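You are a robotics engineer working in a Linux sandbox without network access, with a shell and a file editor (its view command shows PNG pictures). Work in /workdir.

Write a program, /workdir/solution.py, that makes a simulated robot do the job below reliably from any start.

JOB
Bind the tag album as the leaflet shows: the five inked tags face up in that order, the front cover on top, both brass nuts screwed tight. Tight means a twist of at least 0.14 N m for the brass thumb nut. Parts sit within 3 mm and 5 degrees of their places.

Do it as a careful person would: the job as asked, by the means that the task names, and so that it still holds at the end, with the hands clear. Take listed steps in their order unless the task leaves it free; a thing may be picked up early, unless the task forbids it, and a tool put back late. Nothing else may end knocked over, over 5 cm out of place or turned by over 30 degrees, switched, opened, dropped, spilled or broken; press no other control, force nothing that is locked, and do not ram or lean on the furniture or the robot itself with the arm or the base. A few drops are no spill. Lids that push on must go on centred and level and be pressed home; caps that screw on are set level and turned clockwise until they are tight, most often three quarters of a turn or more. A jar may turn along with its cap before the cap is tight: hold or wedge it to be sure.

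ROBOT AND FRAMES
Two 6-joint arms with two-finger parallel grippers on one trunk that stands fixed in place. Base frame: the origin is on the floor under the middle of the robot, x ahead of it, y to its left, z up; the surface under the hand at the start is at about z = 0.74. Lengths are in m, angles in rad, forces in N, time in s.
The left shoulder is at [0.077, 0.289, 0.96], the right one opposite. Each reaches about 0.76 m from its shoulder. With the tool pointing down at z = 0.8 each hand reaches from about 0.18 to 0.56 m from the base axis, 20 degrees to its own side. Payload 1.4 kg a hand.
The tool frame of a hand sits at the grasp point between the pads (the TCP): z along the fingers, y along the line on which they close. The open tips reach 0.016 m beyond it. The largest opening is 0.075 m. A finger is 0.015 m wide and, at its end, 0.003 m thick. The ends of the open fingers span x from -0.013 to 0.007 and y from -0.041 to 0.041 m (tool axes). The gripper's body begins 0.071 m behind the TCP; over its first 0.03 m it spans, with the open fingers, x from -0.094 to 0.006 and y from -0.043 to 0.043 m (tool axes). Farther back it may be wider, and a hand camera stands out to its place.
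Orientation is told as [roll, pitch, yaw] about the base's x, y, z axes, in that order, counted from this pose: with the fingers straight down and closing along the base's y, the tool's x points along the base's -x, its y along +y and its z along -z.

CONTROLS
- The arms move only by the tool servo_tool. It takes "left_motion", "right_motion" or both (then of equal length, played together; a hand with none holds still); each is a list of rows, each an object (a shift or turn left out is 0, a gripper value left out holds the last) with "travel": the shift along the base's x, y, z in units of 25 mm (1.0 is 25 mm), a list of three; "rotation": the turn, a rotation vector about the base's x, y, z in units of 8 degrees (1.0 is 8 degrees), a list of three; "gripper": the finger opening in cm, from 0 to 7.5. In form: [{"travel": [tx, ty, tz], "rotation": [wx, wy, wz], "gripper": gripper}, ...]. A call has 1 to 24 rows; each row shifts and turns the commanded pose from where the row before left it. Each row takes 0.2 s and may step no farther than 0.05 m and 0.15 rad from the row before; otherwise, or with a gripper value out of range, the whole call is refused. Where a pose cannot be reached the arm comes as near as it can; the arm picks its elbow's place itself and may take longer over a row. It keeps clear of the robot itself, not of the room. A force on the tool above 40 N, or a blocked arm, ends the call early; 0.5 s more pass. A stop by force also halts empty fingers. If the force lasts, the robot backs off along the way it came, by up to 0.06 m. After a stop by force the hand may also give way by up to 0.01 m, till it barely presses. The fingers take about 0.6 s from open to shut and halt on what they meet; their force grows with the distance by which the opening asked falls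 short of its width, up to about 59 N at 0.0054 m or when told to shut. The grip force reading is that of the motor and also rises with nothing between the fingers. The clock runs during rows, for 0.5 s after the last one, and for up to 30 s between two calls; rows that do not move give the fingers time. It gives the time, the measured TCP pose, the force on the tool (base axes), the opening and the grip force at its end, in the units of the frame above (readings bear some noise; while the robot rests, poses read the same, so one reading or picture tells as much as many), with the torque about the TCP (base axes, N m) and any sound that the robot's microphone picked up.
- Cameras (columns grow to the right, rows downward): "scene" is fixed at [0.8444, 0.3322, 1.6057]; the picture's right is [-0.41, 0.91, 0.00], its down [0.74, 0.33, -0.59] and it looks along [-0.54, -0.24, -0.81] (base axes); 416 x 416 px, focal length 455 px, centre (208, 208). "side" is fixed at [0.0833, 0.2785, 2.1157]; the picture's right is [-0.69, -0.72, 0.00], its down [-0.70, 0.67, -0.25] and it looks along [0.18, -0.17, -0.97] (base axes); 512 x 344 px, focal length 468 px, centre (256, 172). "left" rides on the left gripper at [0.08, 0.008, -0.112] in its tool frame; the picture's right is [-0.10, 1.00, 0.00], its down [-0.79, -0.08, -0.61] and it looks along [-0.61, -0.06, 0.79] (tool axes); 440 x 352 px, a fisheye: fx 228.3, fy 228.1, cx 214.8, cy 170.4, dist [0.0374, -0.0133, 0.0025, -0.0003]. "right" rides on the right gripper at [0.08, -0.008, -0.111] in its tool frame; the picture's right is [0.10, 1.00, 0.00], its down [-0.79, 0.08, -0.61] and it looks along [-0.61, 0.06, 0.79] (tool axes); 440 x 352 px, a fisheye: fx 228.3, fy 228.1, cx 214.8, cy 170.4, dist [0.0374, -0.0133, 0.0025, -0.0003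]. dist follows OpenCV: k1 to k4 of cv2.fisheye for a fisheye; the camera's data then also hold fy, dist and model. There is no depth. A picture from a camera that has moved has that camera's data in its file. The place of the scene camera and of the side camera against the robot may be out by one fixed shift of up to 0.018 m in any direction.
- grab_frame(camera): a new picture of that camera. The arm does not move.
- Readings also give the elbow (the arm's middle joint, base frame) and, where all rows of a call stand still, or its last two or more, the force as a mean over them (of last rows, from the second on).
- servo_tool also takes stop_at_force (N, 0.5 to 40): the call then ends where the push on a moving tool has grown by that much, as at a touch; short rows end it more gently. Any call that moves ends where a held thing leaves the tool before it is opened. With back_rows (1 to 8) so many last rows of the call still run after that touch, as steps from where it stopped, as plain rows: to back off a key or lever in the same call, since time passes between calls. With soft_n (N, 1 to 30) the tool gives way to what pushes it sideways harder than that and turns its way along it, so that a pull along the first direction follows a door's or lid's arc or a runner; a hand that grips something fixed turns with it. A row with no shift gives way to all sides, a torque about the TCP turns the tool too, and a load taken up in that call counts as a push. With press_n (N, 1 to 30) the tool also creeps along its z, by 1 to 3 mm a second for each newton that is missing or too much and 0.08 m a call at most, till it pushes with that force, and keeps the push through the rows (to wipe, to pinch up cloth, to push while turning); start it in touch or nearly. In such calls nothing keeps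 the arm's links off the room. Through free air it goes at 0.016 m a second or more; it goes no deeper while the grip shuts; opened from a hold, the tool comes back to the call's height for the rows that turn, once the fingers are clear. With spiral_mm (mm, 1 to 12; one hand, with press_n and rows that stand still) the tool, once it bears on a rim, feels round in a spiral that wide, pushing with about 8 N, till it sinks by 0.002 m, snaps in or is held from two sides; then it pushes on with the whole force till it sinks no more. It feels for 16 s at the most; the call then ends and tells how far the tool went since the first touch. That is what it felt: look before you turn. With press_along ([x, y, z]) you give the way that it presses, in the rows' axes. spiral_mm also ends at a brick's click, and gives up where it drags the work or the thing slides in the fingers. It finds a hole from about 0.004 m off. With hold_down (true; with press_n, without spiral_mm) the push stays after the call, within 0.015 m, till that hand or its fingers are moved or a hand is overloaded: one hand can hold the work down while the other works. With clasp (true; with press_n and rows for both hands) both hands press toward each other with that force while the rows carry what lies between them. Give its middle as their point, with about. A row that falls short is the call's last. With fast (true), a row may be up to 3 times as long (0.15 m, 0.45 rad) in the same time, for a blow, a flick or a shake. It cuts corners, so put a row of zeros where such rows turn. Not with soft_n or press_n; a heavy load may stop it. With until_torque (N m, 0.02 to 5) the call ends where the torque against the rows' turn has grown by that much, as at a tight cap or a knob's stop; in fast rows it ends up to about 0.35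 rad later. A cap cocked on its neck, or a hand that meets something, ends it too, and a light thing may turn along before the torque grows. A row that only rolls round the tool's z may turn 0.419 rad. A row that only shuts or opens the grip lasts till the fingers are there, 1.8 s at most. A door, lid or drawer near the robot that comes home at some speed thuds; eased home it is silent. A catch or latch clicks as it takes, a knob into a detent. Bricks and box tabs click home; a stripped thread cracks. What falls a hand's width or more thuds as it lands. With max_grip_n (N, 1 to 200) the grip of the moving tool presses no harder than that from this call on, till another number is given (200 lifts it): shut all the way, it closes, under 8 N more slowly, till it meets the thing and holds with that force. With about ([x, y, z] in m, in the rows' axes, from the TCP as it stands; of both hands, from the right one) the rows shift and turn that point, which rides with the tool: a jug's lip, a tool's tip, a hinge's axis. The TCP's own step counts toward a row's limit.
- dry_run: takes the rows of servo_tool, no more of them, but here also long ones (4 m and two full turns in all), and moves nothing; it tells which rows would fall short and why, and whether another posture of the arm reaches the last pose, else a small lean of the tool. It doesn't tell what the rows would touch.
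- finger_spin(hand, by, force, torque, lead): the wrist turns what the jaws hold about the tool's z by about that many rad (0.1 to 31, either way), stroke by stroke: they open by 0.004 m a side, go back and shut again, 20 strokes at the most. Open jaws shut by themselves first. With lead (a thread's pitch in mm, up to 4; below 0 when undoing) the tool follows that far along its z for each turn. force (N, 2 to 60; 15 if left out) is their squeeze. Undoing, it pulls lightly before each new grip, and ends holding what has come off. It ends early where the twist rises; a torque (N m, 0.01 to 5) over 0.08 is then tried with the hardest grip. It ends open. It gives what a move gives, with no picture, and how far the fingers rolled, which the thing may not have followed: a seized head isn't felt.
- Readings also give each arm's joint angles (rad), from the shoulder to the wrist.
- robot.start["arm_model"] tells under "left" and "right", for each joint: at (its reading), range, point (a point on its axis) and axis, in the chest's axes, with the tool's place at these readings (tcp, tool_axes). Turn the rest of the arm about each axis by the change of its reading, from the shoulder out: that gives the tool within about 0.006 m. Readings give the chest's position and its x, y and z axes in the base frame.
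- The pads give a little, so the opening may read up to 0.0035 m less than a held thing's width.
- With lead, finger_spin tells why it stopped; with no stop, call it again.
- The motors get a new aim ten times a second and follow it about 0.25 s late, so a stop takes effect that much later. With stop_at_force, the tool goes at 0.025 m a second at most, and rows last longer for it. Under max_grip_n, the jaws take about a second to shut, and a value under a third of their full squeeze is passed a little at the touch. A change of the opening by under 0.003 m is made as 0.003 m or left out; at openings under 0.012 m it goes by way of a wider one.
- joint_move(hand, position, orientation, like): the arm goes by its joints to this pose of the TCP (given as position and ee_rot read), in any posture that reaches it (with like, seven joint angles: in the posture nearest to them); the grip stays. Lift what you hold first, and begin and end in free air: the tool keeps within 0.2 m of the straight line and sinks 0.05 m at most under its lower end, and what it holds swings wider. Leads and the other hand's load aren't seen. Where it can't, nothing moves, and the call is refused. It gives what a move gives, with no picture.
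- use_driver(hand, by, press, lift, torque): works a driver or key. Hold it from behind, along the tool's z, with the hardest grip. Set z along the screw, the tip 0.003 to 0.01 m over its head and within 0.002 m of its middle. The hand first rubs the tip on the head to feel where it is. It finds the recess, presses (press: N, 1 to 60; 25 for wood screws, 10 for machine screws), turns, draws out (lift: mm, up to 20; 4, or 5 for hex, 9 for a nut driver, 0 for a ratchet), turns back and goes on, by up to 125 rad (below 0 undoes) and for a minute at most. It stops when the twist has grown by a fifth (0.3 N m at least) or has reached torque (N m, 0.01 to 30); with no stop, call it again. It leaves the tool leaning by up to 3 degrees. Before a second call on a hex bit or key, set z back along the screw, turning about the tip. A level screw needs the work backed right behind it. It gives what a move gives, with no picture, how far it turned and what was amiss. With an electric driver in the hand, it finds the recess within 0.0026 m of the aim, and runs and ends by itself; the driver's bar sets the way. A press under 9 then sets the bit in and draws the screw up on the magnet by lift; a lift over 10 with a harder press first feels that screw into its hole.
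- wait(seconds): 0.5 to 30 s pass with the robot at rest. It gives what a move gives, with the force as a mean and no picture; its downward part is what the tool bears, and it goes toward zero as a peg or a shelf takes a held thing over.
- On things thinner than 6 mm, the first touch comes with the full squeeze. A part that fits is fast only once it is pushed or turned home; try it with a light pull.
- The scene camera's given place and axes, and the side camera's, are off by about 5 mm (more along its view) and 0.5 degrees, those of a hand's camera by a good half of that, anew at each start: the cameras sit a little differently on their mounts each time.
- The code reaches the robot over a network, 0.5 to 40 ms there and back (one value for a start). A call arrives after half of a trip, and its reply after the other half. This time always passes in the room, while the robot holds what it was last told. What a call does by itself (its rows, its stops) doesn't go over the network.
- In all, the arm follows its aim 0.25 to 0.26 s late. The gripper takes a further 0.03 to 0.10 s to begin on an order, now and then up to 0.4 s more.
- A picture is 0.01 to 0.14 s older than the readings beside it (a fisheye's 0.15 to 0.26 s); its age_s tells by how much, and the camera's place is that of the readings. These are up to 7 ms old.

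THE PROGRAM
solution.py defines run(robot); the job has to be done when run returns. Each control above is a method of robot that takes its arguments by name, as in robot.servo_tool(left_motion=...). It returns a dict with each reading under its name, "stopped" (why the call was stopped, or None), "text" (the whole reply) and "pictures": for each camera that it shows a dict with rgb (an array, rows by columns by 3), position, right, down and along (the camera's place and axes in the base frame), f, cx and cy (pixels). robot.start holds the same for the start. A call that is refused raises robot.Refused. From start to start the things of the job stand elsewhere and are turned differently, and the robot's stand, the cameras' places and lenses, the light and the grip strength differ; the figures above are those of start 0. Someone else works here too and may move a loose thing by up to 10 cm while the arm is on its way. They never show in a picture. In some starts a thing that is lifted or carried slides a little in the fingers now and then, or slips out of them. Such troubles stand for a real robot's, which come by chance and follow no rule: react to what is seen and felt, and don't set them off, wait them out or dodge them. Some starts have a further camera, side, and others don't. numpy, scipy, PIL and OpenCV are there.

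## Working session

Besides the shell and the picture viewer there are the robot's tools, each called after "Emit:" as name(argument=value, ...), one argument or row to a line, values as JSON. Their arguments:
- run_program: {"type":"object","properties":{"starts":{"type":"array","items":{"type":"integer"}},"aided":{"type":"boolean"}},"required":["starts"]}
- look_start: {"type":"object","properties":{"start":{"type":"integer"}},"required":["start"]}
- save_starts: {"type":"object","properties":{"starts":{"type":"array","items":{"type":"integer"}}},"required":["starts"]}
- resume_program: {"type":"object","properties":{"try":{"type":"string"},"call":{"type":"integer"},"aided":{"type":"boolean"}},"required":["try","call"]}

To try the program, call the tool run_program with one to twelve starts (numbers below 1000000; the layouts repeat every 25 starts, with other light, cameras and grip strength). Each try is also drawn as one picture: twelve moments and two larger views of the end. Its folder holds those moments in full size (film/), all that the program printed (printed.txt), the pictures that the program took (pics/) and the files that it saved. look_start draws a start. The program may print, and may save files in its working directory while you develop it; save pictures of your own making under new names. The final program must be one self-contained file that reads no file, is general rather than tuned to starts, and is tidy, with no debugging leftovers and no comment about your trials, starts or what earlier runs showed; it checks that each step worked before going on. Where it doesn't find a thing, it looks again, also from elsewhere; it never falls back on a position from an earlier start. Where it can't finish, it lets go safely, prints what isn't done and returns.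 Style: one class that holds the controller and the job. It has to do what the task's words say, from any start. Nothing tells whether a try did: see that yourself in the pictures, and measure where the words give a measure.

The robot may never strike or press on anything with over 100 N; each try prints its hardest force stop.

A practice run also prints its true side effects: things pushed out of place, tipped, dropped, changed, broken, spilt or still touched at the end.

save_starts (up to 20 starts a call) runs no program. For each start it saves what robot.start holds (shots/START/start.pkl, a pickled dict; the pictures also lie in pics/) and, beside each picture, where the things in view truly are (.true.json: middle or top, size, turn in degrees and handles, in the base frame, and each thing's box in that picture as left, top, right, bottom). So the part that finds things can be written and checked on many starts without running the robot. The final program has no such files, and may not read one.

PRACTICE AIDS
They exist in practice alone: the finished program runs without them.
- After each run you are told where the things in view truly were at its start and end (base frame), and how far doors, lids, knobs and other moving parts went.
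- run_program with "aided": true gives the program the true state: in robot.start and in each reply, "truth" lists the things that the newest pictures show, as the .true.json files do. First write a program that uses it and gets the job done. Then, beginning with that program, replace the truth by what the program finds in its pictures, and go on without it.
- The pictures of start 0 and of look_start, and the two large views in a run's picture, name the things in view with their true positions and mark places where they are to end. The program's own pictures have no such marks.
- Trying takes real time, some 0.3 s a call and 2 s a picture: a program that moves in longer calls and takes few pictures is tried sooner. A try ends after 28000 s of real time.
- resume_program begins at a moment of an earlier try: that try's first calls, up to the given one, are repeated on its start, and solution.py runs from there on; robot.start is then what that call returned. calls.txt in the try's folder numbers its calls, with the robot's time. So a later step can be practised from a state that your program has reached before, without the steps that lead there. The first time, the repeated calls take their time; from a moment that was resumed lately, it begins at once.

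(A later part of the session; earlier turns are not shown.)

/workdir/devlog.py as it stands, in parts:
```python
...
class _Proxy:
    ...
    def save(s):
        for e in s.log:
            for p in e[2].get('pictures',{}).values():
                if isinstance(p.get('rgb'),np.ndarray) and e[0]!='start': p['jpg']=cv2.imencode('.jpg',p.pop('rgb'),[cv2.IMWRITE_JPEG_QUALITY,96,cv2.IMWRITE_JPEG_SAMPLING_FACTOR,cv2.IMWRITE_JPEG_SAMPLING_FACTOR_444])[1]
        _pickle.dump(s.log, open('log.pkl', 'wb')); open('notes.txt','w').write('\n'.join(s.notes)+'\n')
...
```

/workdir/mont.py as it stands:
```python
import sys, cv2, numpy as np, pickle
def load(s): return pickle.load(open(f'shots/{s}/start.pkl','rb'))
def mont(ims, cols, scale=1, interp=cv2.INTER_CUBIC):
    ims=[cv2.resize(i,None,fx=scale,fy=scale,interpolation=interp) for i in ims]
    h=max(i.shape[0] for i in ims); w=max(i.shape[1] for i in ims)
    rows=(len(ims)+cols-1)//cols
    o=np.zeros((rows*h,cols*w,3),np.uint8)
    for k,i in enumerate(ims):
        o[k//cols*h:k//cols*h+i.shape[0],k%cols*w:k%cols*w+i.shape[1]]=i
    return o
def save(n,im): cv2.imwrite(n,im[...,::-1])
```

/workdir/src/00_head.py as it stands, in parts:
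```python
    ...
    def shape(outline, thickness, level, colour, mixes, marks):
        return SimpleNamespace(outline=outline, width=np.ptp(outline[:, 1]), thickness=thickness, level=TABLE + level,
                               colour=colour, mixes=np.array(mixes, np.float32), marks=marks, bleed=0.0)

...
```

```bash
cd /workdir; cat src/30_find.py; cat src/40_job.py
```

```text
    # ------------------------------------------------------------------ finding by colour and shape

    def chart(self, view, level, colour):
        """How much each cell of a level looks like a colour: 1 for yes, -1 for no, 0 where it is hidden."""
        pixels, seen = self.cells(view, level)
        logs = np.log(self.sample(cv2.GaussianBlur(view.image, (0, 0), 0.9), pixels)[seen] / 128 + 0.04)
        features = logs[:, [0, 2, 1]] - logs[:, 1:2] * [1, 1, 0]
        means, spreads = np.array(list(COLOURS.values()), np.float32).transpose(1, 0, 2)
        odds = (1 + np.square((features[:, None] - means) / spreads).sum(2) / 6) ** -4.5 / spreads.prod(1)
        kin = [name == colour or {name, colour} == {"brass", "yellow"} for name in COLOURS]
        chart = np.zeros(GRID.shape[:2], np.float32)
        chart[seen] = 2 * odds[:, kin].sum(1) / odds.sum(1) - 1
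        return chart

    @staticmethod
    def stencil(outline, yaw):
        """A filter that answers to a band of colour inside an outline and none outside it."""
        half = int(np.linalg.norm(outline, axis=1).max() / CELL) + 6
        corners = outline @ turn((0, 0, yaw))[:2, :2].T / CELL + half
        body = cv2.fillConvexPoly(np.zeros((2 * half + 1,) * 2, np.uint8), np.round(corners * 16).astype(np.int32), 1, 8, 4)
        inner = body * (cv2.distanceTransform(body, cv2.DIST_L2, 3) <= 6)
        outer = (1 - body) * (cv2.distanceTransform(1 - body, cv2.DIST_L2, 3) <= 4)
        return (inner / inner.sum() - outer / outer.sum()).astype(np.float32) / 2

    def candidates(self, view, name, level):
        """The likeliest level poses of a part, up to half a turn."""
        shape = SHAPES[name]
        chart = self.chart(view, level, shape.colour)
        if (chart > 0).sum() < 0.3 * cv2.contourArea((shape.outline / CELL).astype(np.float32)):
            return
        yaws = np.radians([0] if name in NUTS else range(-45, 45, 5) if name in BOARDS.values() else range(-90, 90, 6))
        scores = np.array([cv2.filter2D(chart, -1, self.stencil(shape.outline, yaw), borderType=cv2.BORDER_CONSTANT)
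                           for yaw in yaws])
        best = scores.max(0)
        for _ in range(4):
            cell = np.unravel_index(best.argmax(), best.shape)
            view.score = best[cell]  #D
            if best[cell] < (0.33 if name in BOARDS.values() else 0.6 if name in NUTS else 0.5):
                return
            yield flat(*GRID[cell], level, yaws[scores[:, cell[0], cell[1]].argmax()])
            best[np.linalg.norm(GRID - GRID[cell], axis=2) < shape.width] = 0

    def bears_signs(self, view, name):
        """Tells the two brown plates apart, and which way round they lie: by the cover's emblem and the back's posts."""
        if name == COVER:
            self.say("signs", (view.sides >= 4).sum())  #D
            return (view.sides >= 4).sum() >= 11
        feet = np.array([(*post, z) for post in POSTS for z in (0.003, 0.006, 0.009)])
        pixels = self.pixels(view, apply(self.in_tool(BACK), [feet, feet * [-1, -1, 1], feet * [1, 0, 0]]))
        rgb = self.sample(view.image, pixels) + 8
        posts, opposite, plain = np.log(rgb[..., 1] / rgb[..., 2]).mean(1)
        self.say("signs", posts - plain, opposite - plain)  #D
        return posts > max(opposite, plain) + 0.15

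    def suits(self, name, place):
        """Whether a part could lie there: a board on its own side, a loose nut on firm ground and not the other one."""
        if name in BOARDS.values():
            return (place[1, 3] > 0) == (name == BOARDS["left"])
        if name in NUTS:
            others = [self.place(other)[:2, 3] for other in NUTS if other in self.places]
            return (abs(self.floor(place[:3, 3]) + NUT_HEIGHT - place[2, 3]) < 0.001
                    and all(np.linalg.norm(other - place[:2, 3]) > 0.016 for other in others))
        return True

    def find(self, view, name):
        """Searches a picture for a part, and tracks it if its outline fits.  The album is known by its top leaf."""
        top = self.stack[-1] if name == BACK and self.stack else name
        height = self.stack_height() if name == BACK else 0
        levels = [SHAPES[name].level + height]
        if name in NUTS and self.stack:
            levels += [TABLE + NUT_HEIGHT, SHAPES[BACK].level + self.stack_height() + NUT_HEIGHT]
        last_yaw, memory = yaw_of(self.hints.get(name, np.eye(4))), self.memory()
        for place in (place for level in levels for place in self.candidates(view, top, level) if self.suits(top, place)):
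            yaw = last_yaw + wrap(2 * (yaw_of(place) - last_yaw)) / 2
            for flip in (0, np.pi) if top in (BACK, COVER) else (0,):
                self.lay(name, flat(*place[:2, 3], place[2, 3] - height, yaw + flip), 0.003)
                if name == BACK:
                    self.load_album()
                edges = self.fit(view, name)
                met = edges[top] if len(edges[top]) else np.zeros(1)
                self.say("try", name, round(float(view.score), 2), len(met), round(np.mean(met), 2))  #D
                shown, fits = len(met) / len(SHAPES[top].marks), met.mean() > (0.8 if name in NUTS else 0.55 if name in BOARDS.values() else 0.64)
                if shown > 0.35 and fits and (top not in (BACK, COVER) or self.bears_signs(view, top)):
                    return view.edges.update(edges)
                self.recall(memory)

    def sight(self, x, y, distance):
        """Moves the camera to where it sees a spot on the table past the fingers, or past the side of what they hold."""
        self.get_clear()
        point = np.array([x, y, TABLE])
        line = turn((-0.5 * SIDES[self.arm.hand] * (self.held() in LEAVES), -0.35, 0))[:, 2]
        for lean in np.arange(0.1, 0.65, 0.1):
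            goal = grip_pose(point, self.heading(point), lean, self.arm.mount[:3, 3] + distance * line)
            if self.solve(goal) is not None:
                self.move(goal, grip=None if self.held() else 0.075)
                return True
        return False

    def survey(self, hand):
        """Looks over a hand's side of the table for the loose parts, and learns how its camera sits."""
        self.use(hand)
        loose = [name for name in (BACK, *LEAVES, *NUTS) if name not in (*self.stack, *self.turned)
                 and (name not in self.hints or self.nearest(self.hints[name][:3, 3]) == hand)]
        views = []
        for shift in (0, -0.06):
            views += [self.look(BOARDS[hand], *loose) for x, y in SURVEY if self.sight(x + shift, y * SIDES[hand], 0.3)]
            if BOARDS[hand] in self.places and self.calibrate(views):
                break
        self.forget_all()

    def hand_for(self, name):
        """The hand nearer to a part; one that is missing is first searched for on both sides."""
        for hand in sorted(SIDES, key=lambda hand: hand != self.arm.hand):
            if self.whereabouts(name) is None:
                self.survey(hand)
        if self.whereabouts(name) is None:
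            raise RuntimeError(f"the {name} is nowhere to be seen")
        return self.nearest(self.whereabouts(name)[:3, 3])

    def locate(self, name):
        """Finds a part anew: first where it was last seen, then round about."""
        self.forget(name)
        x, y = self.hints[name][:2, 3]
        for dx, dy in ((0, 0), (0.05, 0), (-0.08, 0), (0, 0.1), (0, -0.1), (0.11, 0)):
            if self.sight(x + dx, y + dy, 0.28 if dx or dy else 0.24):
                self.look(BOARDS[self.arm.hand], name)
                if name in self.places:
                    return
        if not self.held():
            del self.hints[name]
        raise RuntimeError(f"the {name} is no longer where it was")

    # ------------------------------------------------------------------ taking and placing

    def watch(self, name):
        """Looks, and makes sure that a part is still about where it was."""
        before = self.place(name)
        view = self.look(name)
        if name not in self.places or np.linalg.norm(gap(before, self.place(name)) * [1, 1, 1, 0, 0, 0.1]) > 0.03:
            raise RuntimeError(f"the {name} is not where it was")
        return view

    def approach(self, name, goal, heights, grip=None):
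        """Goes over a pose, which may change with what is seen of a part, and comes down towards it in steps."""
        start, end = self.tool(), raised(goal(), heights[0])
        legs = int(np.linalg.norm(end[:3, 3] - start[:3, 3]) / 0.13)
        for share in np.arange(1, legs + 1) / (legs + 1):
            halt = shifted(start, gap(start, end) * share)
            if self.solve(halt) is not None:
                self.move(halt)
                self.watch(name)
        for height in heights:
            self.move(raised(goal(), height), grip=grip)
            self.watch(name)

    def settle(self, name, goal, weights, tries):
        """Looks and corrects until the weighted miss from the goal is under one, or a little more in the end."""
        for attempt in range(tries):
            self.watch(name)
            miss = np.linalg.norm(weights @ gap(self.tool(), goal()))
            self.say("settle", attempt, round(miss, 2), gap(self.tool(), goal()) * 1000)  #D
            if miss < 1 + 0.07 * attempt:
                return
            self.nudge(goal(), weights)
        raise RuntimeError(f"the hand does not come to rest at the {name}")

    def take(self, name, grip, opening, sizes, force, widths, lift):
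        """Takes a part with the tool at a pose in its frame; sizes say how exactly, widths what the fingers should read."""
        def goal():
            return self.place(name) @ grip

        self.approach(name, goal, (0.06, 0.02), opening)
        self.move(goal(), 0.03)
        self.settle(name, goal, tolerances(flat(0, 0, 0, yaw_of(goal())), *sizes), 12)
        width = self.set_grip(0.0, force)
        self.say("grip", name, width, self.read("gripper_force"))  #D
        if not widths[0] < width < widths[1]:
            raise RuntimeError(f"the fingers missed the {name}")
        self.origin = self.arm.angles, opening
        self.put(name, self.in_tool(name), [0.002, 0.002, 0.001, 0.02, 0.02, 0.03], ARM)
        self.look()
        self.rise(lift)
        met = self.look().edges[name]
        if len(met) >= 8 and met.mean() < 0.4:
            raise RuntimeError(f"the {name} did not come up with the fingers")

    def release(self, opening):
        name = self.held()
        self.lay(name, self.place(name), 0.003)
        self.set_grip(opening)

    def put_back(self):
        """Returns what the hand holds to where it was taken."""
        name, (angles, opening) = self.held(), self.origin
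        for height in (0.04, 0.001):
            self.move(raised(self.tool(angles), height), 0.06)
        self.release(opening)
        self.forget(name)
        self.rise(0.05)

    def slip_on(self, name, seat, holes, play, depth):
        """Lowers the held part by depth over the posts.

        seat is its pose on the album's back as its holes, given in its own frame, meet the posts' tops.  The last
        bit is done by the shoulder alone, as the other joints then stick and keep their aim.
        """
        def goal():
            return self.place(BACK) @ seat @ inv(self.places[name])

        def height():
            return (apply(inv(self.place(BACK)) @ self.place(name), holes) - apply(seat, holes))[:, 2].max()

        self.doubt(BACK, [0.002, 0.002, 0, 0, 0, 0.02], keep=True)
        self.approach(BACK, goal, (0.04, 0.016))
        shoulder = self.jacobian()[:, 1] / self.jacobian()[2, 1]
        rows = [*np.eye(6)[3:] / [[0.05], [0.05], [0.2]]]
        for hole in apply(self.place(BACK) @ seat, holes):
            motion = np.c_[np.eye(3), np.cross(np.eye(3), hole - goal()[:3, 3]).T]
            slope = motion @ shoulder
            rows += [*(motion[:2] - np.outer(slope[:2] / slope[2], motion[2])) / play, motion[2] / 0.005]
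        self.move(shifted(goal(), shoulder * 0.005), 0.03)
        self.settle(BACK, lambda: shifted(goal(), shoulder * 0.005), np.array(rows), 20)
        lag, in_hand = self.arm.lag.copy(), apply(self.places[name], holes)
        for attempt in range(7):
            slide = np.linalg.norm(apply(self.places[name], holes) - in_hand, axis=1).max()
            self.say("lower", attempt, ((apply(inv(self.place(BACK)) @ self.place(name), holes) - apply(seat, holes)) * 1000).ravel(), round(slide * 1000, 1))  #D
            if height() < -0.75 * depth or slide > 0.003 and height() > -0.001:
                break
            step = min(depth + height(), 0.009) + 0.0015 * max(attempt - 1, 0)
            self.drive(self.arm.angles - np.eye(6)[1] * step / self.jacobian()[2, 1], 0.01)
            self.arm.lag = lag.copy()
            self.doubt(name, [0.0005, 0.0003, 0.0005, 0.02, 0.02, 0.005], keep=True)
            self.doubt(BACK, [0.001, 0.001, 0, 0, 0, 0.015], keep=True)
            self.look(trusting=True)
        if height() > -0.55 * depth:
            self.move(raised(goal(), 0.016), 0.03)
            self.forget(BACK)
            raise RuntimeError(f"the {name} does not go onto the posts")

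    # ------------------------------------------------------------------ the album's place

    def work_spot(self):
        """A pose between the boards' near ends where both hands reach the album and one can turn its nuts."""
        for name in BOARDS.values():
            self.hand_for(name)
        left, right = (apply(self.whereabouts(name), np.c_[SHAPES[name].outline, np.zeros(4)]) for name in BOARDS.values())
        x = np.clip(min(left[:, 0].min(), right[:, 0].min()) + 0.005, 0.36, 0.42)
        low, high = right[:, 1].max() + 0.08, left[:, 1].min() - 0.08

        def strain(y):
            near, far = sorted(self.distance(hand, POSTS[1] + [x, y]) for hand in SIDES)
            return max(near, far - 0.075, 0.455) + 0.1 * abs(y + 0.03)

        return flat(x, min(np.linspace(low, high, 15), key=strain), SHAPES[BACK].level)

    def album_ready(self):
        miss = gap(self.whereabouts(BACK), self.work_spot())
        return np.linalg.norm(miss[:2] + [0.01, 0]) < 0.04 and (abs(miss[5]) < 0.3 or COVER in self.stack)

    def arrange(self):
        """Brings the album to the work spot if it is not there."""
        for _ in range(4):
            hand = self.hand_for(BACK)
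            if self.album_ready():
                return
            self.use(hand)
            self.locate(BACK)
            self.shift_album(self.work_spot())
        raise RuntimeError("the album does not get to the work spot")

    def shift_album(self, spot):
        """Carries the album by a post to a spot, and turns it as far towards the spot's yaw as the wrist allows."""
        here = self.place(BACK)
        height = max(self.stack_height() + 0.0085, POST_HEIGHT - 0.009)
        for share, lean, roll, post in product((1, 0.7, 0.4, 0), (0.15, 0.3, 0.45, 0.6),
                                               sorted(np.linspace(-1.8, 1.8, 13), key=abs), POSTS):
            point = apply(here, [*post, height])
            grip = inv(here) @ grip_pose(point, self.heading(point) + roll, lean)
            there = flat(*spot[:3, 3], yaw_of(here) + share * wrap(yaw_of(spot) - yaw_of(here)))
            if self.reaches(here @ grip, there @ grip):
                break
        else:
            raise RuntimeError("the album is out of reach")
        self.say("shift", share, lean, roll, post)  #D
        lift = 0.006 if self.stack else 0.035
        self.take(BACK, grip, 0.04, (0.002, 0.004, 0.002, 0.04, 0.06, 0.2), 200, (0.001, 0.021), lift)
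        self.move(raised(there, lift) @ inv(self.places[BACK]), 0.08)
        self.look()
        for _ in range(2):
            self.move(there @ inv(self.places[BACK]), 0.03)
            self.look()
        there = flat(*self.place(BACK)[:2, 3], SHAPES[BACK].level, yaw_of(self.place(BACK)))
        self.release(0.04)
        self.lay(BACK, there, 0.003)
        self.doubt(ARM, ARM_DOUBT / 5, keep=True)
        self.look(BACK)
        self.rise(0.05)
        self.look(BACK)

    # ------------------------------------------------------------------ leaves and nuts

    def fetch(self, name, take):
        """Gets a part into the nearer hand, with the album ready and found by that hand."""
        if not self.held():
            self.arrange()
            self.use(self.hand_for(name))
            apart = np.linalg.norm(gap(self.whereabouts(name), self.whereabouts(BACK))[:2])
            if BACK not in self.places and (apart > 0.08 or name in NUTS):
                self.locate(BACK)
            self.locate(name)
            take(name)
        if BACK not in self.places:
            self.locate(BACK)

    def take_leaf(self, name):
        shape, place = SHAPES[name], self.place(name)
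        sides = apply(place, [(0, side * (shape.width / 2 + 0.002), -shape.thickness) for side in (-1, 1)])
        depth = shape.thickness + np.clip(min(side[2] - self.floor(side) for side in sides) / 2, 0.001, 0.004)
        on_album = raised(self.whereabouts(BACK), POST_HEIGHT)
        for shift, lean in product((0, -0.015, -0.03), (0.35, 0.45, 0.25, 0.55, 0.15)):
            grip = grip_pose(np.array([shift, 0, -depth]), 0, lean, TIP)
            if self.reaches(place @ grip, on_album @ grip):
                self.say("leaf grip", shift, lean, round(depth, 4))  #D
                return self.take(name, grip, 0.072, (0.005, 0.002, 0.0015, 0.025, 0.04, 0.04), 8,
                                 (shape.width - 0.004, shape.width + 0.003), 0.04)
        raise RuntimeError(f"the {name} is out of reach")

    def add_leaf(self, name):
        self.fetch(name, self.take_leaf)
        thickness = SHAPES[name].thickness
        self.slip_on(name, flat(0, 0, POST_HEIGHT + thickness), np.c_[POSTS, [-thickness] * 2], 0.0009, 0.007)
        self.lay(BACK, flat(*self.place(name)[:2, 3], SHAPES[BACK].level, yaw_of(self.place(name))), 0.002)
        self.release(0.07)
        self.stack.append(name)
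        self.load_album()
        self.doubt(name, [0.0015, 0.0015, 0.004, 0.08, 0.04, 0.03])
        self.look()
        self.rise(0.04)
        view = self.look()
        seated = name in self.places and view.edges[name].mean() > 0.55
        if seated:
            miss = gap(flat(0, 0, self.stack_height()), self.places[name])
            self.say("seated", name, round(view.edges[name].mean(), 2), miss * 1000)  #D
            seated = (np.abs(miss) < [0.003, 0.003, 0.004, 0.09, 0.06, 0.07]).all()
        if not seated:
            self.stack.pop()
        if BACK in self.places:
            self.load_album()
        if not seated:
            raise RuntimeError(f"the {name} does not lie flat on the album")

    def take_nut(self, name):
        """Takes a nut so that the hand can also hold it over its post."""
        place = self.place(name)
        post = apply(self.place(BACK), [*POSTS[NUTS.index(name)], POST_HEIGHT + NUT_HEIGHT])
        self.lay(name, flat(*place[:3, 3], self.heading(place[:3, 3])), 0.003)
        for lean in (0.25, 0.35, 0.45, 0.55, 0.62, 0.15):
            grip = grip_pose(np.array([0, 0, -0.004]), 0, lean)
            if self.reaches(self.place(name) @ grip, flat(*post, self.heading(post)) @ grip):
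                self.say("nut grip", lean)  #D
                return self.take(name, grip, 0.038, (0.0015, 0.003, 0.0015, 0.03, 0.05, 0.2), 25, (0.0175, 0.021), 0.04)
        raise RuntimeError(f"the {name} is out of reach")

    def add_nut(self, name):
        self.fetch(name, self.take_nut)
        top = [*POSTS[NUTS.index(name)], POST_HEIGHT + NUT_HEIGHT]
        yaw = self.heading(apply(self.place(BACK), top)) - yaw_of(self.place(BACK))
        self.slip_on(name, flat(*top, yaw), np.array([[0, 0, -NUT_HEIGHT]]), 0.0007, NUT_SOCKET + 0.0005)
        self.release(0.045)
        self.turned[name] = 0.0
        self.load_album()
        self.check_nut(name, self.look())

    def check_nut(self, name, view):
        """Makes sure that a nut is on its post."""
        met = view.edges.get(name, np.zeros(0))
        self.say("nut seen", len(met), met.mean() if len(met) else 0, self.places.get(name, np.eye(4))[:3, 3] * 1000)  #D
        if met.sum() < 8 and self.turned[name] < 6:
            del self.turned[name]
            self.forget(name)
            raise RuntimeError(f"the {name} is not on its post")

    def at_nut(self, name, roll):
        """Tool pose with the pads round a nut on its post and the fingertips just clear of the cover."""
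        point = apply(self.place(BACK), [*self.places[name][:2, 3], self.stack_height() + 0.0095])
        return grip_pose(point, self.heading(point) + roll, STROKE_LEAN)

    def grip_nut(self, name):
        def goal():
            return self.at_nut(name, STROKE)

        if np.linalg.norm(apply(self.tool(), PAD) - apply(goal(), PAD)) > 0.012:
            self.get_clear()
            self.approach(BACK, goal, (0.05, 0.025), 0.045)
            self.move(goal(), 0.03)
        else:
            self.move(goal())
        self.settle(BACK, goal, tolerances(flat(0, 0, 0, yaw_of(goal())), 0.0015, 0.002, 0.0015, 0.035, 0.05, 0.1), 12)
        width = self.set_grip(0.0)
        self.say("grip", name, width, self.read("gripper_force"))  #D
        if not 0.0175 < width < 0.021:
            raise RuntimeError(f"the fingers missed the {name}")

    def stroke(self, name):
        """Turns the gripped nut clockwise, bearing down so that the album stays; True once it is tight."""
        twists, first = self.twists[name], len(self.twists[name])
        centre, start, album = apply(self.at_nut(name, 0), PAD), self.turned[name], yaw_of(self.place(BACK))
        seat = 2 * np.pi * (POST_HEIGHT - NUT_SOCKET - self.stack_height()) / PITCH
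        x, y = POSTS[NUTS.index(name)]
        roll, along = STROKE, 0.0
        while roll > 0.1 - STROKE and along < 0.25:
            extra = np.array(twists[-3:]) - np.median(twists) if len(twists) > 3 else np.zeros(1)
            rising, near = extra.mean() > 0.045 or extra[-1] > 0.09, self.turned[name] > seat - 4
            roll -= min(0.2 if rising else 0.5 if near else 1.6, roll + STROKE)
            self.move(grip_pose(centre, self.heading(centre) + roll, STROKE_LEAN), press=self.press)
            lever = self.tool()[:3, 3] - apply(self.tool(), PAD)
            twists.append(self.read("moment")[2] + np.cross(lever, self.read("wrist_force"))[2])
            self.turned[name] = start + STROKE - roll - along
            if self.read("width") < 0.0172:
                raise RuntimeError(f"the {name} slipped in the fingers")
            self.doubt(BACK, [0.002, 0.002, 0, 0, 0, 0], keep=True)
            self.spread[SLOTS[BACK], SLOTS[BACK]] += 0.1 ** 2 * np.outer(*[[y, -x, 0, 0, 0, 1]] * 2)
            self.look(BACK)
            if BACK not in self.places:
                raise RuntimeError(f"the album turned with the {name}")
            along = wrap(album - yaw_of(self.place(BACK)))
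            self.turned[name] = start + STROKE - roll - along
            self.say("turn", round(self.turned[name], 2), round(twists[-1], 3), round(np.median(twists), 3), "along", round(along, 2), self.read("wrist_force"), self.read("width"))  #D
            if len(twists) >= first + 3 and np.mean(twists[-3:]) > np.median(twists) + 0.13:
                return True
        if along >= 0.25:
            self.press = min(self.press + 2, 20)
        return False

    def screw(self, name):
        """Gives a nut one stroke, having first put it on its post if it is not there."""
        if name not in self.turned:
            self.add_nut(name)
        self.arrange()
        post = apply(self.whereabouts(BACK), [*POSTS[NUTS.index(name)], 0])
        if self.distance(self.arm.hand, post) > 0.475:
            self.use(self.nearest(post))
        if BACK not in self.places:
            self.locate(BACK)
        self.grip_nut(name)
        self.felt[name] += self.stroke(name)
        self.follow(np.array([self.arm.angles]))
        self.set_grip(0.045)
        self.doubt(BACK, [0.002, 0.002, 0, 0, 0, 0.04], keep=True)
        self.load_album()
        self.check_nut(name, self.watch(BACK))

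    # ------------------------------------------------------------------ the whole job

    def back_off(self, keep_hold):
        """Gets the hand into free air after a mishap."""
        name = self.held()
        if name and self.read("width") < (0.0008 if name == BACK else 0.7 * SHAPES[name].width):
            self.forget(name)
        if not self.held():
            self.set_grip(min(0.075, max(0.045, self.read("width") + 0.02)))
        self.get_clear()
        self.restart_command()
        if self.held() == BACK or self.held() and not keep_hold:
            self.put_back()

    def persist(self, step, *arguments):
        """Does a step, and after a mishap takes it up again from what is then seen."""
        for attempt in range(10):
            try:
                if attempt:
                    self.back_off(keep_hold=attempt % 4)
                return step(*arguments)
            except (RuntimeError, self.robot.Refused) as mishap:
                print(f"Mishap: {mishap}.")
                self.say("MISHAP", mishap)  #D
        raise RuntimeError("a step failed again and again")

    def run(self):
        try:
            self.persist(self.use, "left")
            for hand in ("right", "left"):
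                self.persist(self.survey, hand)
            for name in LEAVES:
                self.persist(self.add_leaf, name)
            for name, _ in product(NUTS, range(30)):
                if self.felt[name] < 2:
                    self.persist(self.screw, name)
        except RuntimeError as mishap:
            print(f"Giving up: {mishap}.")
            self.persist(self.back_off, False)
        self.persist(self.park)
        undone = [name for name in LEAVES if name not in self.stack] + [name for name in NUTS if self.felt[name] < 2]
        print("Not done: " + ", ".join(undone) + "." if undone else "The album is bound and both nuts are tight.")
```

```bash
cd /workdir; cat mk.py full.py devlog.py; cat c3.py; cat t4.py t6.py vw.py; ls runs | tail -30
```

```text
"""mk.py exp.py [run call]: builds solution.py for a practice run, optionally with the state at a grab_frame call embedded; mk.py final: the tidy program"""
import sys,glob,pickle,zlib,base64,numpy as np
from dv import *
src=''.join(open(f).read() for f in sorted(glob.glob('src/*.py')))
if sys.argv[1]=='final':
    open('solution.py','w').write(''.join(l for l in src.splitlines(True) if not l.rstrip().endswith('#D'))+'\ndef run(robot):\n    AlbumBinder(robot).run()\n'); sys.exit()
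src+=open('devlog.py').read()
if len(sys.argv)>2:
    L=pickle.load(open(glob.glob(f'runs/{sys.argv[2]}/log.pkl')[0],'rb')); i=int(sys.argv[3]); m=dict(L[i][3]); m.pop('edges')
    st=dict(L[0][2]); st['pictures']={k:{a:b for a,b in p.items() if a!='rgb'} for k,p in st['pictures'].items()}
    reading=[r for n,k,r,_ in L[:i+1] if 'left_position' in r][-1]; reading={k:v for k,v in reading.items() if k!='pictures'}
    src+='BLOB=%r\n'%base64.b64encode(zlib.compress(pickle.dumps((st,m,reading))))
open('solution.py','w').write(src+open(sys.argv[1]).read())

def run(robot):
    guarded(robot,lambda p:Dev(p).run())

import pickle as _pickle, time as _time, traceback as _tb
class _Proxy:
    def __init__(s, robot):
        s._r = robot; s.start = robot.start; s.Refused = robot.Refused; s.log = [('start', {}, robot.start, None)]; s.tag = None; s.notes=[]
    def __getattr__(s, name):
        f = getattr(s._r, name)
        def call(**k):
            r = f(**k)
            if 'pictures' in r and name!='grab_frame': r['pictures']={}
            s.log.append((name, k, r, s.tag))
            if r.get('stopped') or 'reach' in r['text']: s.notes.append('%d ! %s %s %s'%(len(s.log) - 1, name, r.get('stopped'), [l for l in r['text'].split('\n') if 'reach' in l]))
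            return r
        return call
    def save(s):
        for e in s.log:
            for p in e[2].get('pictures',{}).values():
                if isinstance(p.get('rgb'),np.ndarray) and e[0]!='start': p['jpg']=cv2.imencode('.jpg',p.pop('rgb'),[cv2.IMWRITE_JPEG_QUALITY,96,cv2.IMWRITE_JPEG_SAMPLING_FACTOR,cv2.IMWRITE_JPEG_SAMPLING_FACTOR_444])[1]
        _pickle.dump(s.log, open('log.pkl', 'wb')); open('notes.txt','w').write('\n'.join(s.notes)+'\n')
np.set_printoptions(precision=1, suppress=True, linewidth=200, legacy='1.25')
_NAMES={'album back':BACK,'album front cover':COVER,'album tag board':'left board','album cover board':'right board',**{c+' album tag':c+' tag' for c in('blue','green','yellow','orange','pink')}}
_STATE=('places','carriers','hints','spread','origin','stack','turned','twists','felt','press')
class Dev(AlbumBinder):
    def say(s,*a): s.robot.notes.append('%d %.0fs %s '%(len(s.robot.log)-1,s.reading['time_s'],s.arm.hand[0])+' '.join(str(x) for x in a))
    def look(s,*a,**k):
        v=AlbumBinder.look(s,*a,**k); s.snap(v); return v
    def persist(s,step,*a):
        s.say('==',step.__name__,*a); return AlbumBinder.persist(s,step,*a)
    def snap(s,v):
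        import copy
        s.robot.log[-1]=s.robot.log[-1][:3]+(dict(state=copy.deepcopy({k:getattr(s,k) for k in _STATE}),opening=v.opening,hand=s.arm.hand,
            arms={h:copy.deepcopy({k:x for k,x in vars(a).items() if k not in('known','axes','points','rest','limits','zero')}) for h,a in s.arms.items()},
            edges={n:(v.strips[n][:,[1,-2]].astype(np.float16),m) for n,m in v.edges.items() if len(m) and len(m)==len(v.strips[n])}),)
def resume(p,blob):
    import base64,zlib
    st,m,reading=_pickle.loads(zlib.decompress(base64.b64decode(blob)))
    p.start=st; p.log[0]=('start',{},st,None); b=Dev(p); b.reading=reading
    b.__dict__.update(m['state'])
    for h,d in m['arms'].items(): b.arms[h].__dict__.update(d)
    b.arm=b.arms[m['hand']]
    return b
def guarded(robot,job):
    p=_Proxy(robot); t=_time.process_time()
    try: job(p)
    except Exception: _tb.print_exc()
    finally: p.save(); print('calls',len(p.log),'pictures',sum(e[0]=='grab_frame' for e in p.log),'cpu %.0f'%(_time.process_time()-t))
"""replays each carry of a part to the album with the present perception; error against the truth at the start of the lowering"""
from vw import *; import os
from multiprocessing import Pool
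S=build()
exec(open('t4.py').read().split('R=[]')[0].split('S=build()')[1])
def segments(run,L):
    out=[];seen=set()
    for l in open(f'runs/{run}/notes.txt'):
        w=l.split()
        if ' grip ' in l and w[3]=='grip': g=int(w[0])
        if 'MISHAP' in l: g=None
        if ' lower 0' in l and g and g not in seen: seen.add(g); out.append((g,int(w[0])))
    return out
def picture(L,i,hand):
    p=dict(L[i][2]['pictures'][hand])
    if 'jpg' in p: p['rgb']=cv2.imdecode(p['jpg'],1)
    return p
def work(args):
    run,cfg=args; exec(cfg,globals()); L=load_log(run); R=[]
    for g,e in segments(run,L):
        F=[i for i in range(g,e+1) if L[i][0]=='grab_frame']
        F=[i for i in F if S.BACK in L[i][3]['state']['places']]
        b,v,m=restore(S,L,F[0]); n=b.held(); b.say=lambda *a:None
        if not n: continue
        b.doubt(S.ARM,S.ARM_DOUBT/2); b.doubt(S.BACK,[.004,.004,0,0,0,.03]); b.doubt(n,[.001,.001,.001,.02,.02,.02]); b.load_album()
        for bd in S.BOARDS.values():
            if bd in b.places: b.doubt(bd,[.003,.003,0,0,0,.015])
        HOOK(b,L,F[0]); b.examine(v); ok=True
        for i in range(F[0]+1,e+1):
            if 'left_position' in L[i][2]: b.note(L[i][2])
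            if L[i][0]=='grab_frame':
                v=b.make_view(picture(L,i,b.arm.hand)); b.examine(v)
                if S.BACK not in b.places: ok=False; break
        T,B=truth(L[e],n,b.place(n)[:3,3]),truth(L[e],S.BACK)
        if T is None or B is None: continue
        if not ok: R.append((run,e,n,np.full(4,np.nan),0,{})); continue
        est=S.inv(b.place(S.BACK))@b.place(n); tr=S.inv(B)@T; d=(est[:3,3]-tr[:3,3])*1000
        h=b.heading(b.place(n)[:3,3])-S.yaw_of(b.place(S.BACK)); rad=d[0]*np.cos(h)+d[1]*np.sin(h); tan=-d[0]*np.sin(h)+d[1]*np.cos(h)
        R.append((run,e,n,np.array([rad,tan*S.SIDES[b.arm.hand],d[2],rad-.42*d[2]]),h,{k:(int(x.sum()),len(x)) for k,x in v.edges.items()}))
    return R
def HOOK(b,L,i): pass
if __name__=='__main__':
    runs=[r[5:] for r in sorted(sum((glob.glob('runs/%s_*'%a) for a in sys.argv[1].split(',')),[]))]
    for cfg in sys.argv[2:]:
        with Pool(2) as p: R=sum(p.map(work,[(r,cfg) for r in runs],1),[])
        pickle.dump(R,open('c3.pkl','wb')); print('##',cfg[:150])
        for n in (*S.LEAVES,'nut'):
            X=np.array([r[3] for r in R if n in r[2]])
            if len(X): print('%-12s'%n,len(X),'lost',np.isnan(X[:,0]).sum(),'mean',np.nanmean(X,0),'sd',np.nanstd(X,0))
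        for r in R:
            if not np.hypot(r[3][1],r[3][3])<2: print('  far',r[0],r[1],r[2],r[3],r[5])
"""estimate against truth of the held part relative to the album, at the start of each lowering"""
from vw import *; import re
S=build()
def truth(e,n,near=None):
    c=[t for t in e[2].get('truth',[]) if NAMES.get(t['name'])==n or ('nut' in n and 'nut' in t['name'])]
    if not c: return None
    t=max(c,key=lambda t:t['centre'][2]) if near is None else min(c,key=lambda t:np.linalg.norm(np.array(t['centre'])-near)); z=t['centre'][2]+(.006 if 'nut' in n else S.SHAPES[n].thickness/2)
    return S.flat(*t['centre'][:2],.7458 if n==S.BACK else z,np.radians(t['yaw']+90))
R=[]
for run in sorted(sum((glob.glob('runs/%s*'%a) for a in sys.argv[1:]),[])):
    run=run[5:]; L=load_log(run); out=[]
    for l in open(f'runs/{run}/notes.txt'):
        if ' lower 0' in l:
            i=int(l.split()[0]); b,v,m=restore(S,L,i); n=b.held()
            T,B=truth(L[i],n,b.place(n)[:3,3]),truth(L[i],S.BACK)
            if T is None or B is None: continue
            est=S.inv(b.place(S.BACK))@b.place(n); tr=S.inv(B)@T
            d=(est[:3,3]-tr[:3,3])*1000; R.append((n,*d))
            out.append('%d %s[%.1f %.1f %.1f]'%(i,n[:2]+b.arm.hand[0].upper(),*d))
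    print(run,' '.join(out))
for n in dict.fromkeys(r[0] for r in R):
    X=np.array([r[1:] for r in R if r[0]==n]); print(n,len(X),'mean',X.mean(0),'sd',X.std(0))
from vw import *
run=sys.argv[1]; L=load_log(run); lo,hi=map(int,sys.argv[2].split('-')); last={}
for i in range(lo,hi+1):
    s=''
    for t in L[i][2].get('truth',[]):
        if any(k in t['name'] for k in sys.argv[3:]):
            v=(tuple(t['centre']),t['yaw'],t['tilt'])
            if v not in last.get(t['name'],[])[-2:]: s+=' | %s %s y%d t%d'%(t['name'].replace('album','').strip()[:6],t['centre'],t['yaw'],t['tilt']); last.setdefault(t['name'],[]).append(v)
    if s: print(i,s)
import sys; from dv import *
def load_log(run):
    g=glob.glob(f'runs/{run}/log.pkl') or glob.glob(f'runs/{run}*/log.pkl'); return pickle.load(open(g[0],'rb'))
def restore(S,L,i):
    import copy
    class B(S.AlbumBinder):
        def say(s,*a): print('  ',*a)
    b=B(types.SimpleNamespace(start=L[0][2])); m=L[i][3]
    b.reading=[r for n,k,r,_ in L[:i+1] if 'left_position' in r][-1]
    b.__dict__.update(copy.deepcopy(m['state']))
    for h,d in m['arms'].items(): b.arms[h].__dict__.update(copy.deepcopy(d))
    b.arm=b.arms[m['hand']]; p=dict(L[i][2]['pictures'][m['hand']])
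    if 'jpg' in p: p['rgb']=cv2.imdecode(p['jpg'],1)
    return b,b.make_view(p),m
def replay(S,L,i):
    j=max(k for k in range(i) if L[k][0]=='grab_frame' and isinstance(L[k][3],dict))
    b,v,m=restore(S,L,j)
    for k in range(j+1,i):
        if 'left_position' in L[k][2]: b.note(L[k][2])
    p=dict(L[i][2]['pictures'][b.arm.hand])
    if 'jpg' in p: p['rgb']=cv2.imdecode(p['jpg'],1)
    return b,b.make_view(p)
def overlay(S,b,v,scale=2,box=(0,0,440,300),label=''):
    im=cv2.resize((255*(np.clip(v.image*np.median(b.arm.woods,axis=0)/128,0,255)/255.)**.75).astype(np.uint8),None,fx=scale,fy=scale,interpolation=cv2.INTER_CUBIC)
    P=lambda u:tuple(int(round(x)) for x in np.clip(((np.asarray(u,float)+.5)*scale-.5)*8,-1e6,1e6))
    for n,m in v.edges.items():
        for s,g in zip(v.strips.get(n,[]),m): cv2.line(im,P(s[1]),P(s[-2]),(0,255,255) if g else (255,0,0),1,cv2.LINE_AA,3)
    x0,y0,x1,y1=[int(t*scale) for t in box]; im=im[y0:y1,x0:x1].copy(); cv2.putText(im,str(label),(4,18),0,.6,(255,255,0),2); return im
def show(S,L,i,scale=2,box=(60,0,380,250),raw=False,gamma=.75):
    b,v,m=restore(S,L,i)
    im=cv2.resize((255*(np.clip(v.image*np.median(b.arm.woods,axis=0)/128,0,255)/255.)**gamma).astype(np.uint8),None,fx=scale,fy=scale,interpolation=cv2.INTER_CUBIC)
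    P=lambda u:tuple(int(round(x)) for x in np.clip(((np.asarray(u,float)+.5)*scale-.5)*8,-1e6,1e6))
    if not raw:
        for n,(st,good) in m['edges'].items():
            for s,g in zip(st,good): cv2.line(im,P(s[0]),P(s[1]),(0,255,255) if g else (255,0,0),1,cv2.LINE_AA,3)
        if S.BACK in b.places:
            for p in S.POSTS: cv2.circle(im,P(b.pixels(v,S.apply(b.in_tool(S.BACK),[*p,S.POST_HEIGHT]))),10,(255,255,255),-1,cv2.LINE_AA,3)
        n=b.held()
        if n:
            for p in (S.POSTS if n in S.LEAVES else [(0,0)]): cv2.circle(im,P(b.pixels(v,S.apply(b.in_tool(n),[*p,0]))),20,(0,255,0),1,cv2.LINE_AA,3)
    x0,y0,x1,y1=[int(t*scale) for t in box]; im=im[y0:y1,x0:x1].copy(); cv2.putText(im,str(i),(4,18),0,.6,(255,255,0),2); return im
if __name__=='__main__':
    import argparse; A=argparse.ArgumentParser(); A.add_argument('run'); A.add_argument('calls'); A.add_argument('-s',type=float,default=1.3); A.add_argument('-c',type=int,default=3); A.add_argument('-b',default='60,0,380,250'); A.add_argument('-r',action='store_true'); A.add_argument('-v',action='store_true'); a=A.parse_args()
    S=build(); L=load_log(a.run); idx=[]
    for t in a.calls.split(','):
        lo,hi=(t.split('-')*2)[:2]; idx+=[i for i in range(int(lo),min(int(hi)+1,len(L))) if L[i][0]=='grab_frame' and isinstance(L[i][3],dict)]
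    if a.v:
        for i in idx: print(i,{k:(round(x[1].mean(),2),len(x[1])) for k,x in L[i][3]['edges'].items()})
    save('v/a.png',mont([show(S,L,i,a.s,[int(x) for x in a.b.split(',')],a.r) for i in idx],a.c))
021_start4
021_start5
021_start6
021_start7
021_start8
021_start9
022_start12
022_start13
022_start14
022_start15
022_start16
022_start17
022_start18
022_start19
022_start20
022_start21
022_start23
022_start24
023_start0
023_start13
023_start5
023_start7
024_start0
024_start1
024_start13
024_start2
024_start3
024_start5
024_start7
024_start9
```

View /workdir/start0/pics/000_scene.png

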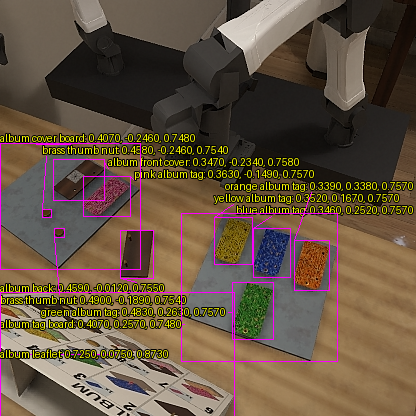

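```bash
cd /workdir; cat dv.py; ls shots | tr '\n' ' '; ls shots/3 shots/3/pics; cat shots/3/pics/000_scene.true.json | head -c 1500
```

```text
import numpy as np, cv2, glob, pickle, types, json, sys
from mont import *
np.set_printoptions(precision=2,suppress=True,linewidth=220)
def build(extra=()):
    src=''.join(open(f).read() for f in sorted(glob.glob('/workdir/src/*.py'))+list(extra))
    open('/workdir/built.py','w').write(src)
    import importlib, built; return importlib.reload(built)
def draw(S,b,view,scale=2.5,shadows=True,rows=260):
    im=cv2.resize((255*(view.image/255.)**.8).astype(np.uint8),None,fx=scale,fy=scale,interpolation=cv2.INTER_CUBIC)
    P=lambda u:tuple(int(round(v)) for v in ((np.asarray(u)+.5)*scale-.5)*8)
    if shadows:
        for o in getattr(view,'gripper',[]): cv2.polylines(im,[np.array([P(u) for u in o])],True,(0,160,255),1,cv2.LINE_AA,3)
    for n,m in getattr(view,'edges',{}).items():
        for s,g in zip(m.strip,m.good): cv2.line(im,P(s[1]),P(s[-2]),(0,255,255) if g else (255,0,0),1,cv2.LINE_AA,3)
    if 'album back' in b.places:
        for p in S.POSTS: cv2.circle(im,P(b.pixels(view,S.apply(b.in_tool(view,'album back'),[*p,S.POST_HEIGHT]))),12,(255,255,255),-1,cv2.LINE_AA,3)
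    for n in b.holder:
        for p in (S.POSTS if n in S.LEAVES else [(0,0)]): cv2.circle(im,P(b.pixels(view,S.apply(b.in_tool(view,n),[*p,0]))),24,(0,255,0),1,cv2.LINE_AA,3)
    return im[:int(rows*scale)]
NAMES={'album back':'album back','album front cover':'front cover','album tag board':'left board','album cover board':'right board',**{c+' album tag':c+' tag' for c in('blue','green','yellow','orange','pink')}}
def true_places(S,things):
    out={}; k=0
    for t in things:
        n=NAMES.get(t['name'])
        if 'nut' in t['name']: n=S.NUTS[k]; k+=1
        if n: out[n]=S.flat(*t['centre'][:2],t['foot_top_z'][0]+(.012 if 'nut' in n else S.SHAPES[n].thickness),np.radians(t['yaw']+90))
    return out
0 1 10 11 12 13 14 15 16 17 18 19 2 20 21 22 23 24 25 26 27 28 29 3 30 31 32 33 34 35 36 37 38 39 4 40 41 42 43 44 5 6 7 8 9 shots/3:
pics
start.pkl

shots/3/pics:
000_left.json
000_left.png
000_left.true.json
000_right.json
000_right.png
000_right.true.json
000_scene.json
000_scene.png
000_scene.true.json
000_side.json
000_side.png
000_side.true.json
{"time_s": 0.0, "things": [{"name": "album back", "centre": [0.485, 0.03, 0.755], "size": [0.058, 0.114, 0.031], "yaw": -139.0, "tilt": 0, "foot_top_z": [0.74, 0.771], "box": [94, 216, 147, 244]}, {"name": "blue album tag", "centre": [0.35, 0.269, 0.757], "size": [0.054, 0.108, 0.002], "yaw": -92.0, "tilt": 0, "foot_top_z": [0.756, 0.758], "box": [194, 253, 250, 288]}, {"name": "green album tag", "centre": [0.488, 0.263, 0.757], "size": [0.054, 0.108, 0.002], "yaw": -92.0, "tilt": 0, "foot_top_z": [0.756, 0.758], "box": [132, 276, 191, 316]}, {"name": "yellow album tag", "centre": [0.346, 0.183, 0.757], "size": [0.054, 0.108, 0.002], "yaw": -92.0, "tilt": 0, "foot_top_z": [0.756, 0.758], "box": [177, 229, 229, 259]}, {"name":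 "orange album tag", "centre": [0.353, 0.355, 0.757], "size": [0.054, 0.108, 0.002], "yaw": -92.0, "tilt": 0, "foot_top_z": [0.756, 0.758], "box": [214, 280, 273, 320]}, {"name": "pink album tag", "centre": [0.365, -0.101, 0.757], "size": [0.054, 0.108, 0.002], "yaw": -96.0, "tilt": 0, "foot_top_z": [0.756, 0.758], "box": [123, 170, 166, 191]}, {"name": "album front cover", "centre": [0.355, -0.186, 0.758], "size": [0.058, 0.114, 0.005], "yaw": -96.0, "tilt": 0, "foot_top_z": [0.756, 0.761], "box": [113, 154, 157, 175]}, {"name": "brass thumb nut", "centre": [0.475, -0.119, 0.754], "size": [0.02, 0.02, 0.012], "yaw": 84.0, "tilt": 0, "foot_top_z": [0.748, 0.76], "box": [99, 187, 107, 194]}, {"name": "brass thumb nut", "centre": [0.468, -0.188, 0.754], "si
```

```bash
cd /workdir; cat > lf.py <<'E'
from dv import *
ims=[]
for s in range(25):
    p=pickle.load(open(f'shots/{s}/start.pkl','rb'))['pictures']['scene']
    T=[t for t in json.load(open(f'shots/{s}/pics/000_scene.true.json'))['things'] if 'leaflet' in t['name']]
    im=p['rgb']
    if not T: print(s,'no leaflet'); continue
    l,t,r,b=T[0]['box']; c=im[max(t,0):b,max(l,0):r]
    k=min(300/c.shape[1],220/c.shape[0]); c=cv2.resize(c,None,fx=k,fy=k,interpolation=cv2.INTER_CUBIC)
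    o=np.zeros((222,302,3),np.uint8); o[:c.shape[0],:c.shape[1]]=c; cv2.putText(o,str(s),(4,18),0,.6,(255,255,0),2); ims.append(o)
save('v/a.png',mont(ims,5))
E
python lf.py
```

```text
1 no leaflet
2 no leaflet
4 no leaflet
7 no leaflet
8 no leaflet
9 no leaflet
13 no leaflet
14 no leaflet
15 no leaflet
21 no leaflet
22 no leaflet
24 no leaflet
```

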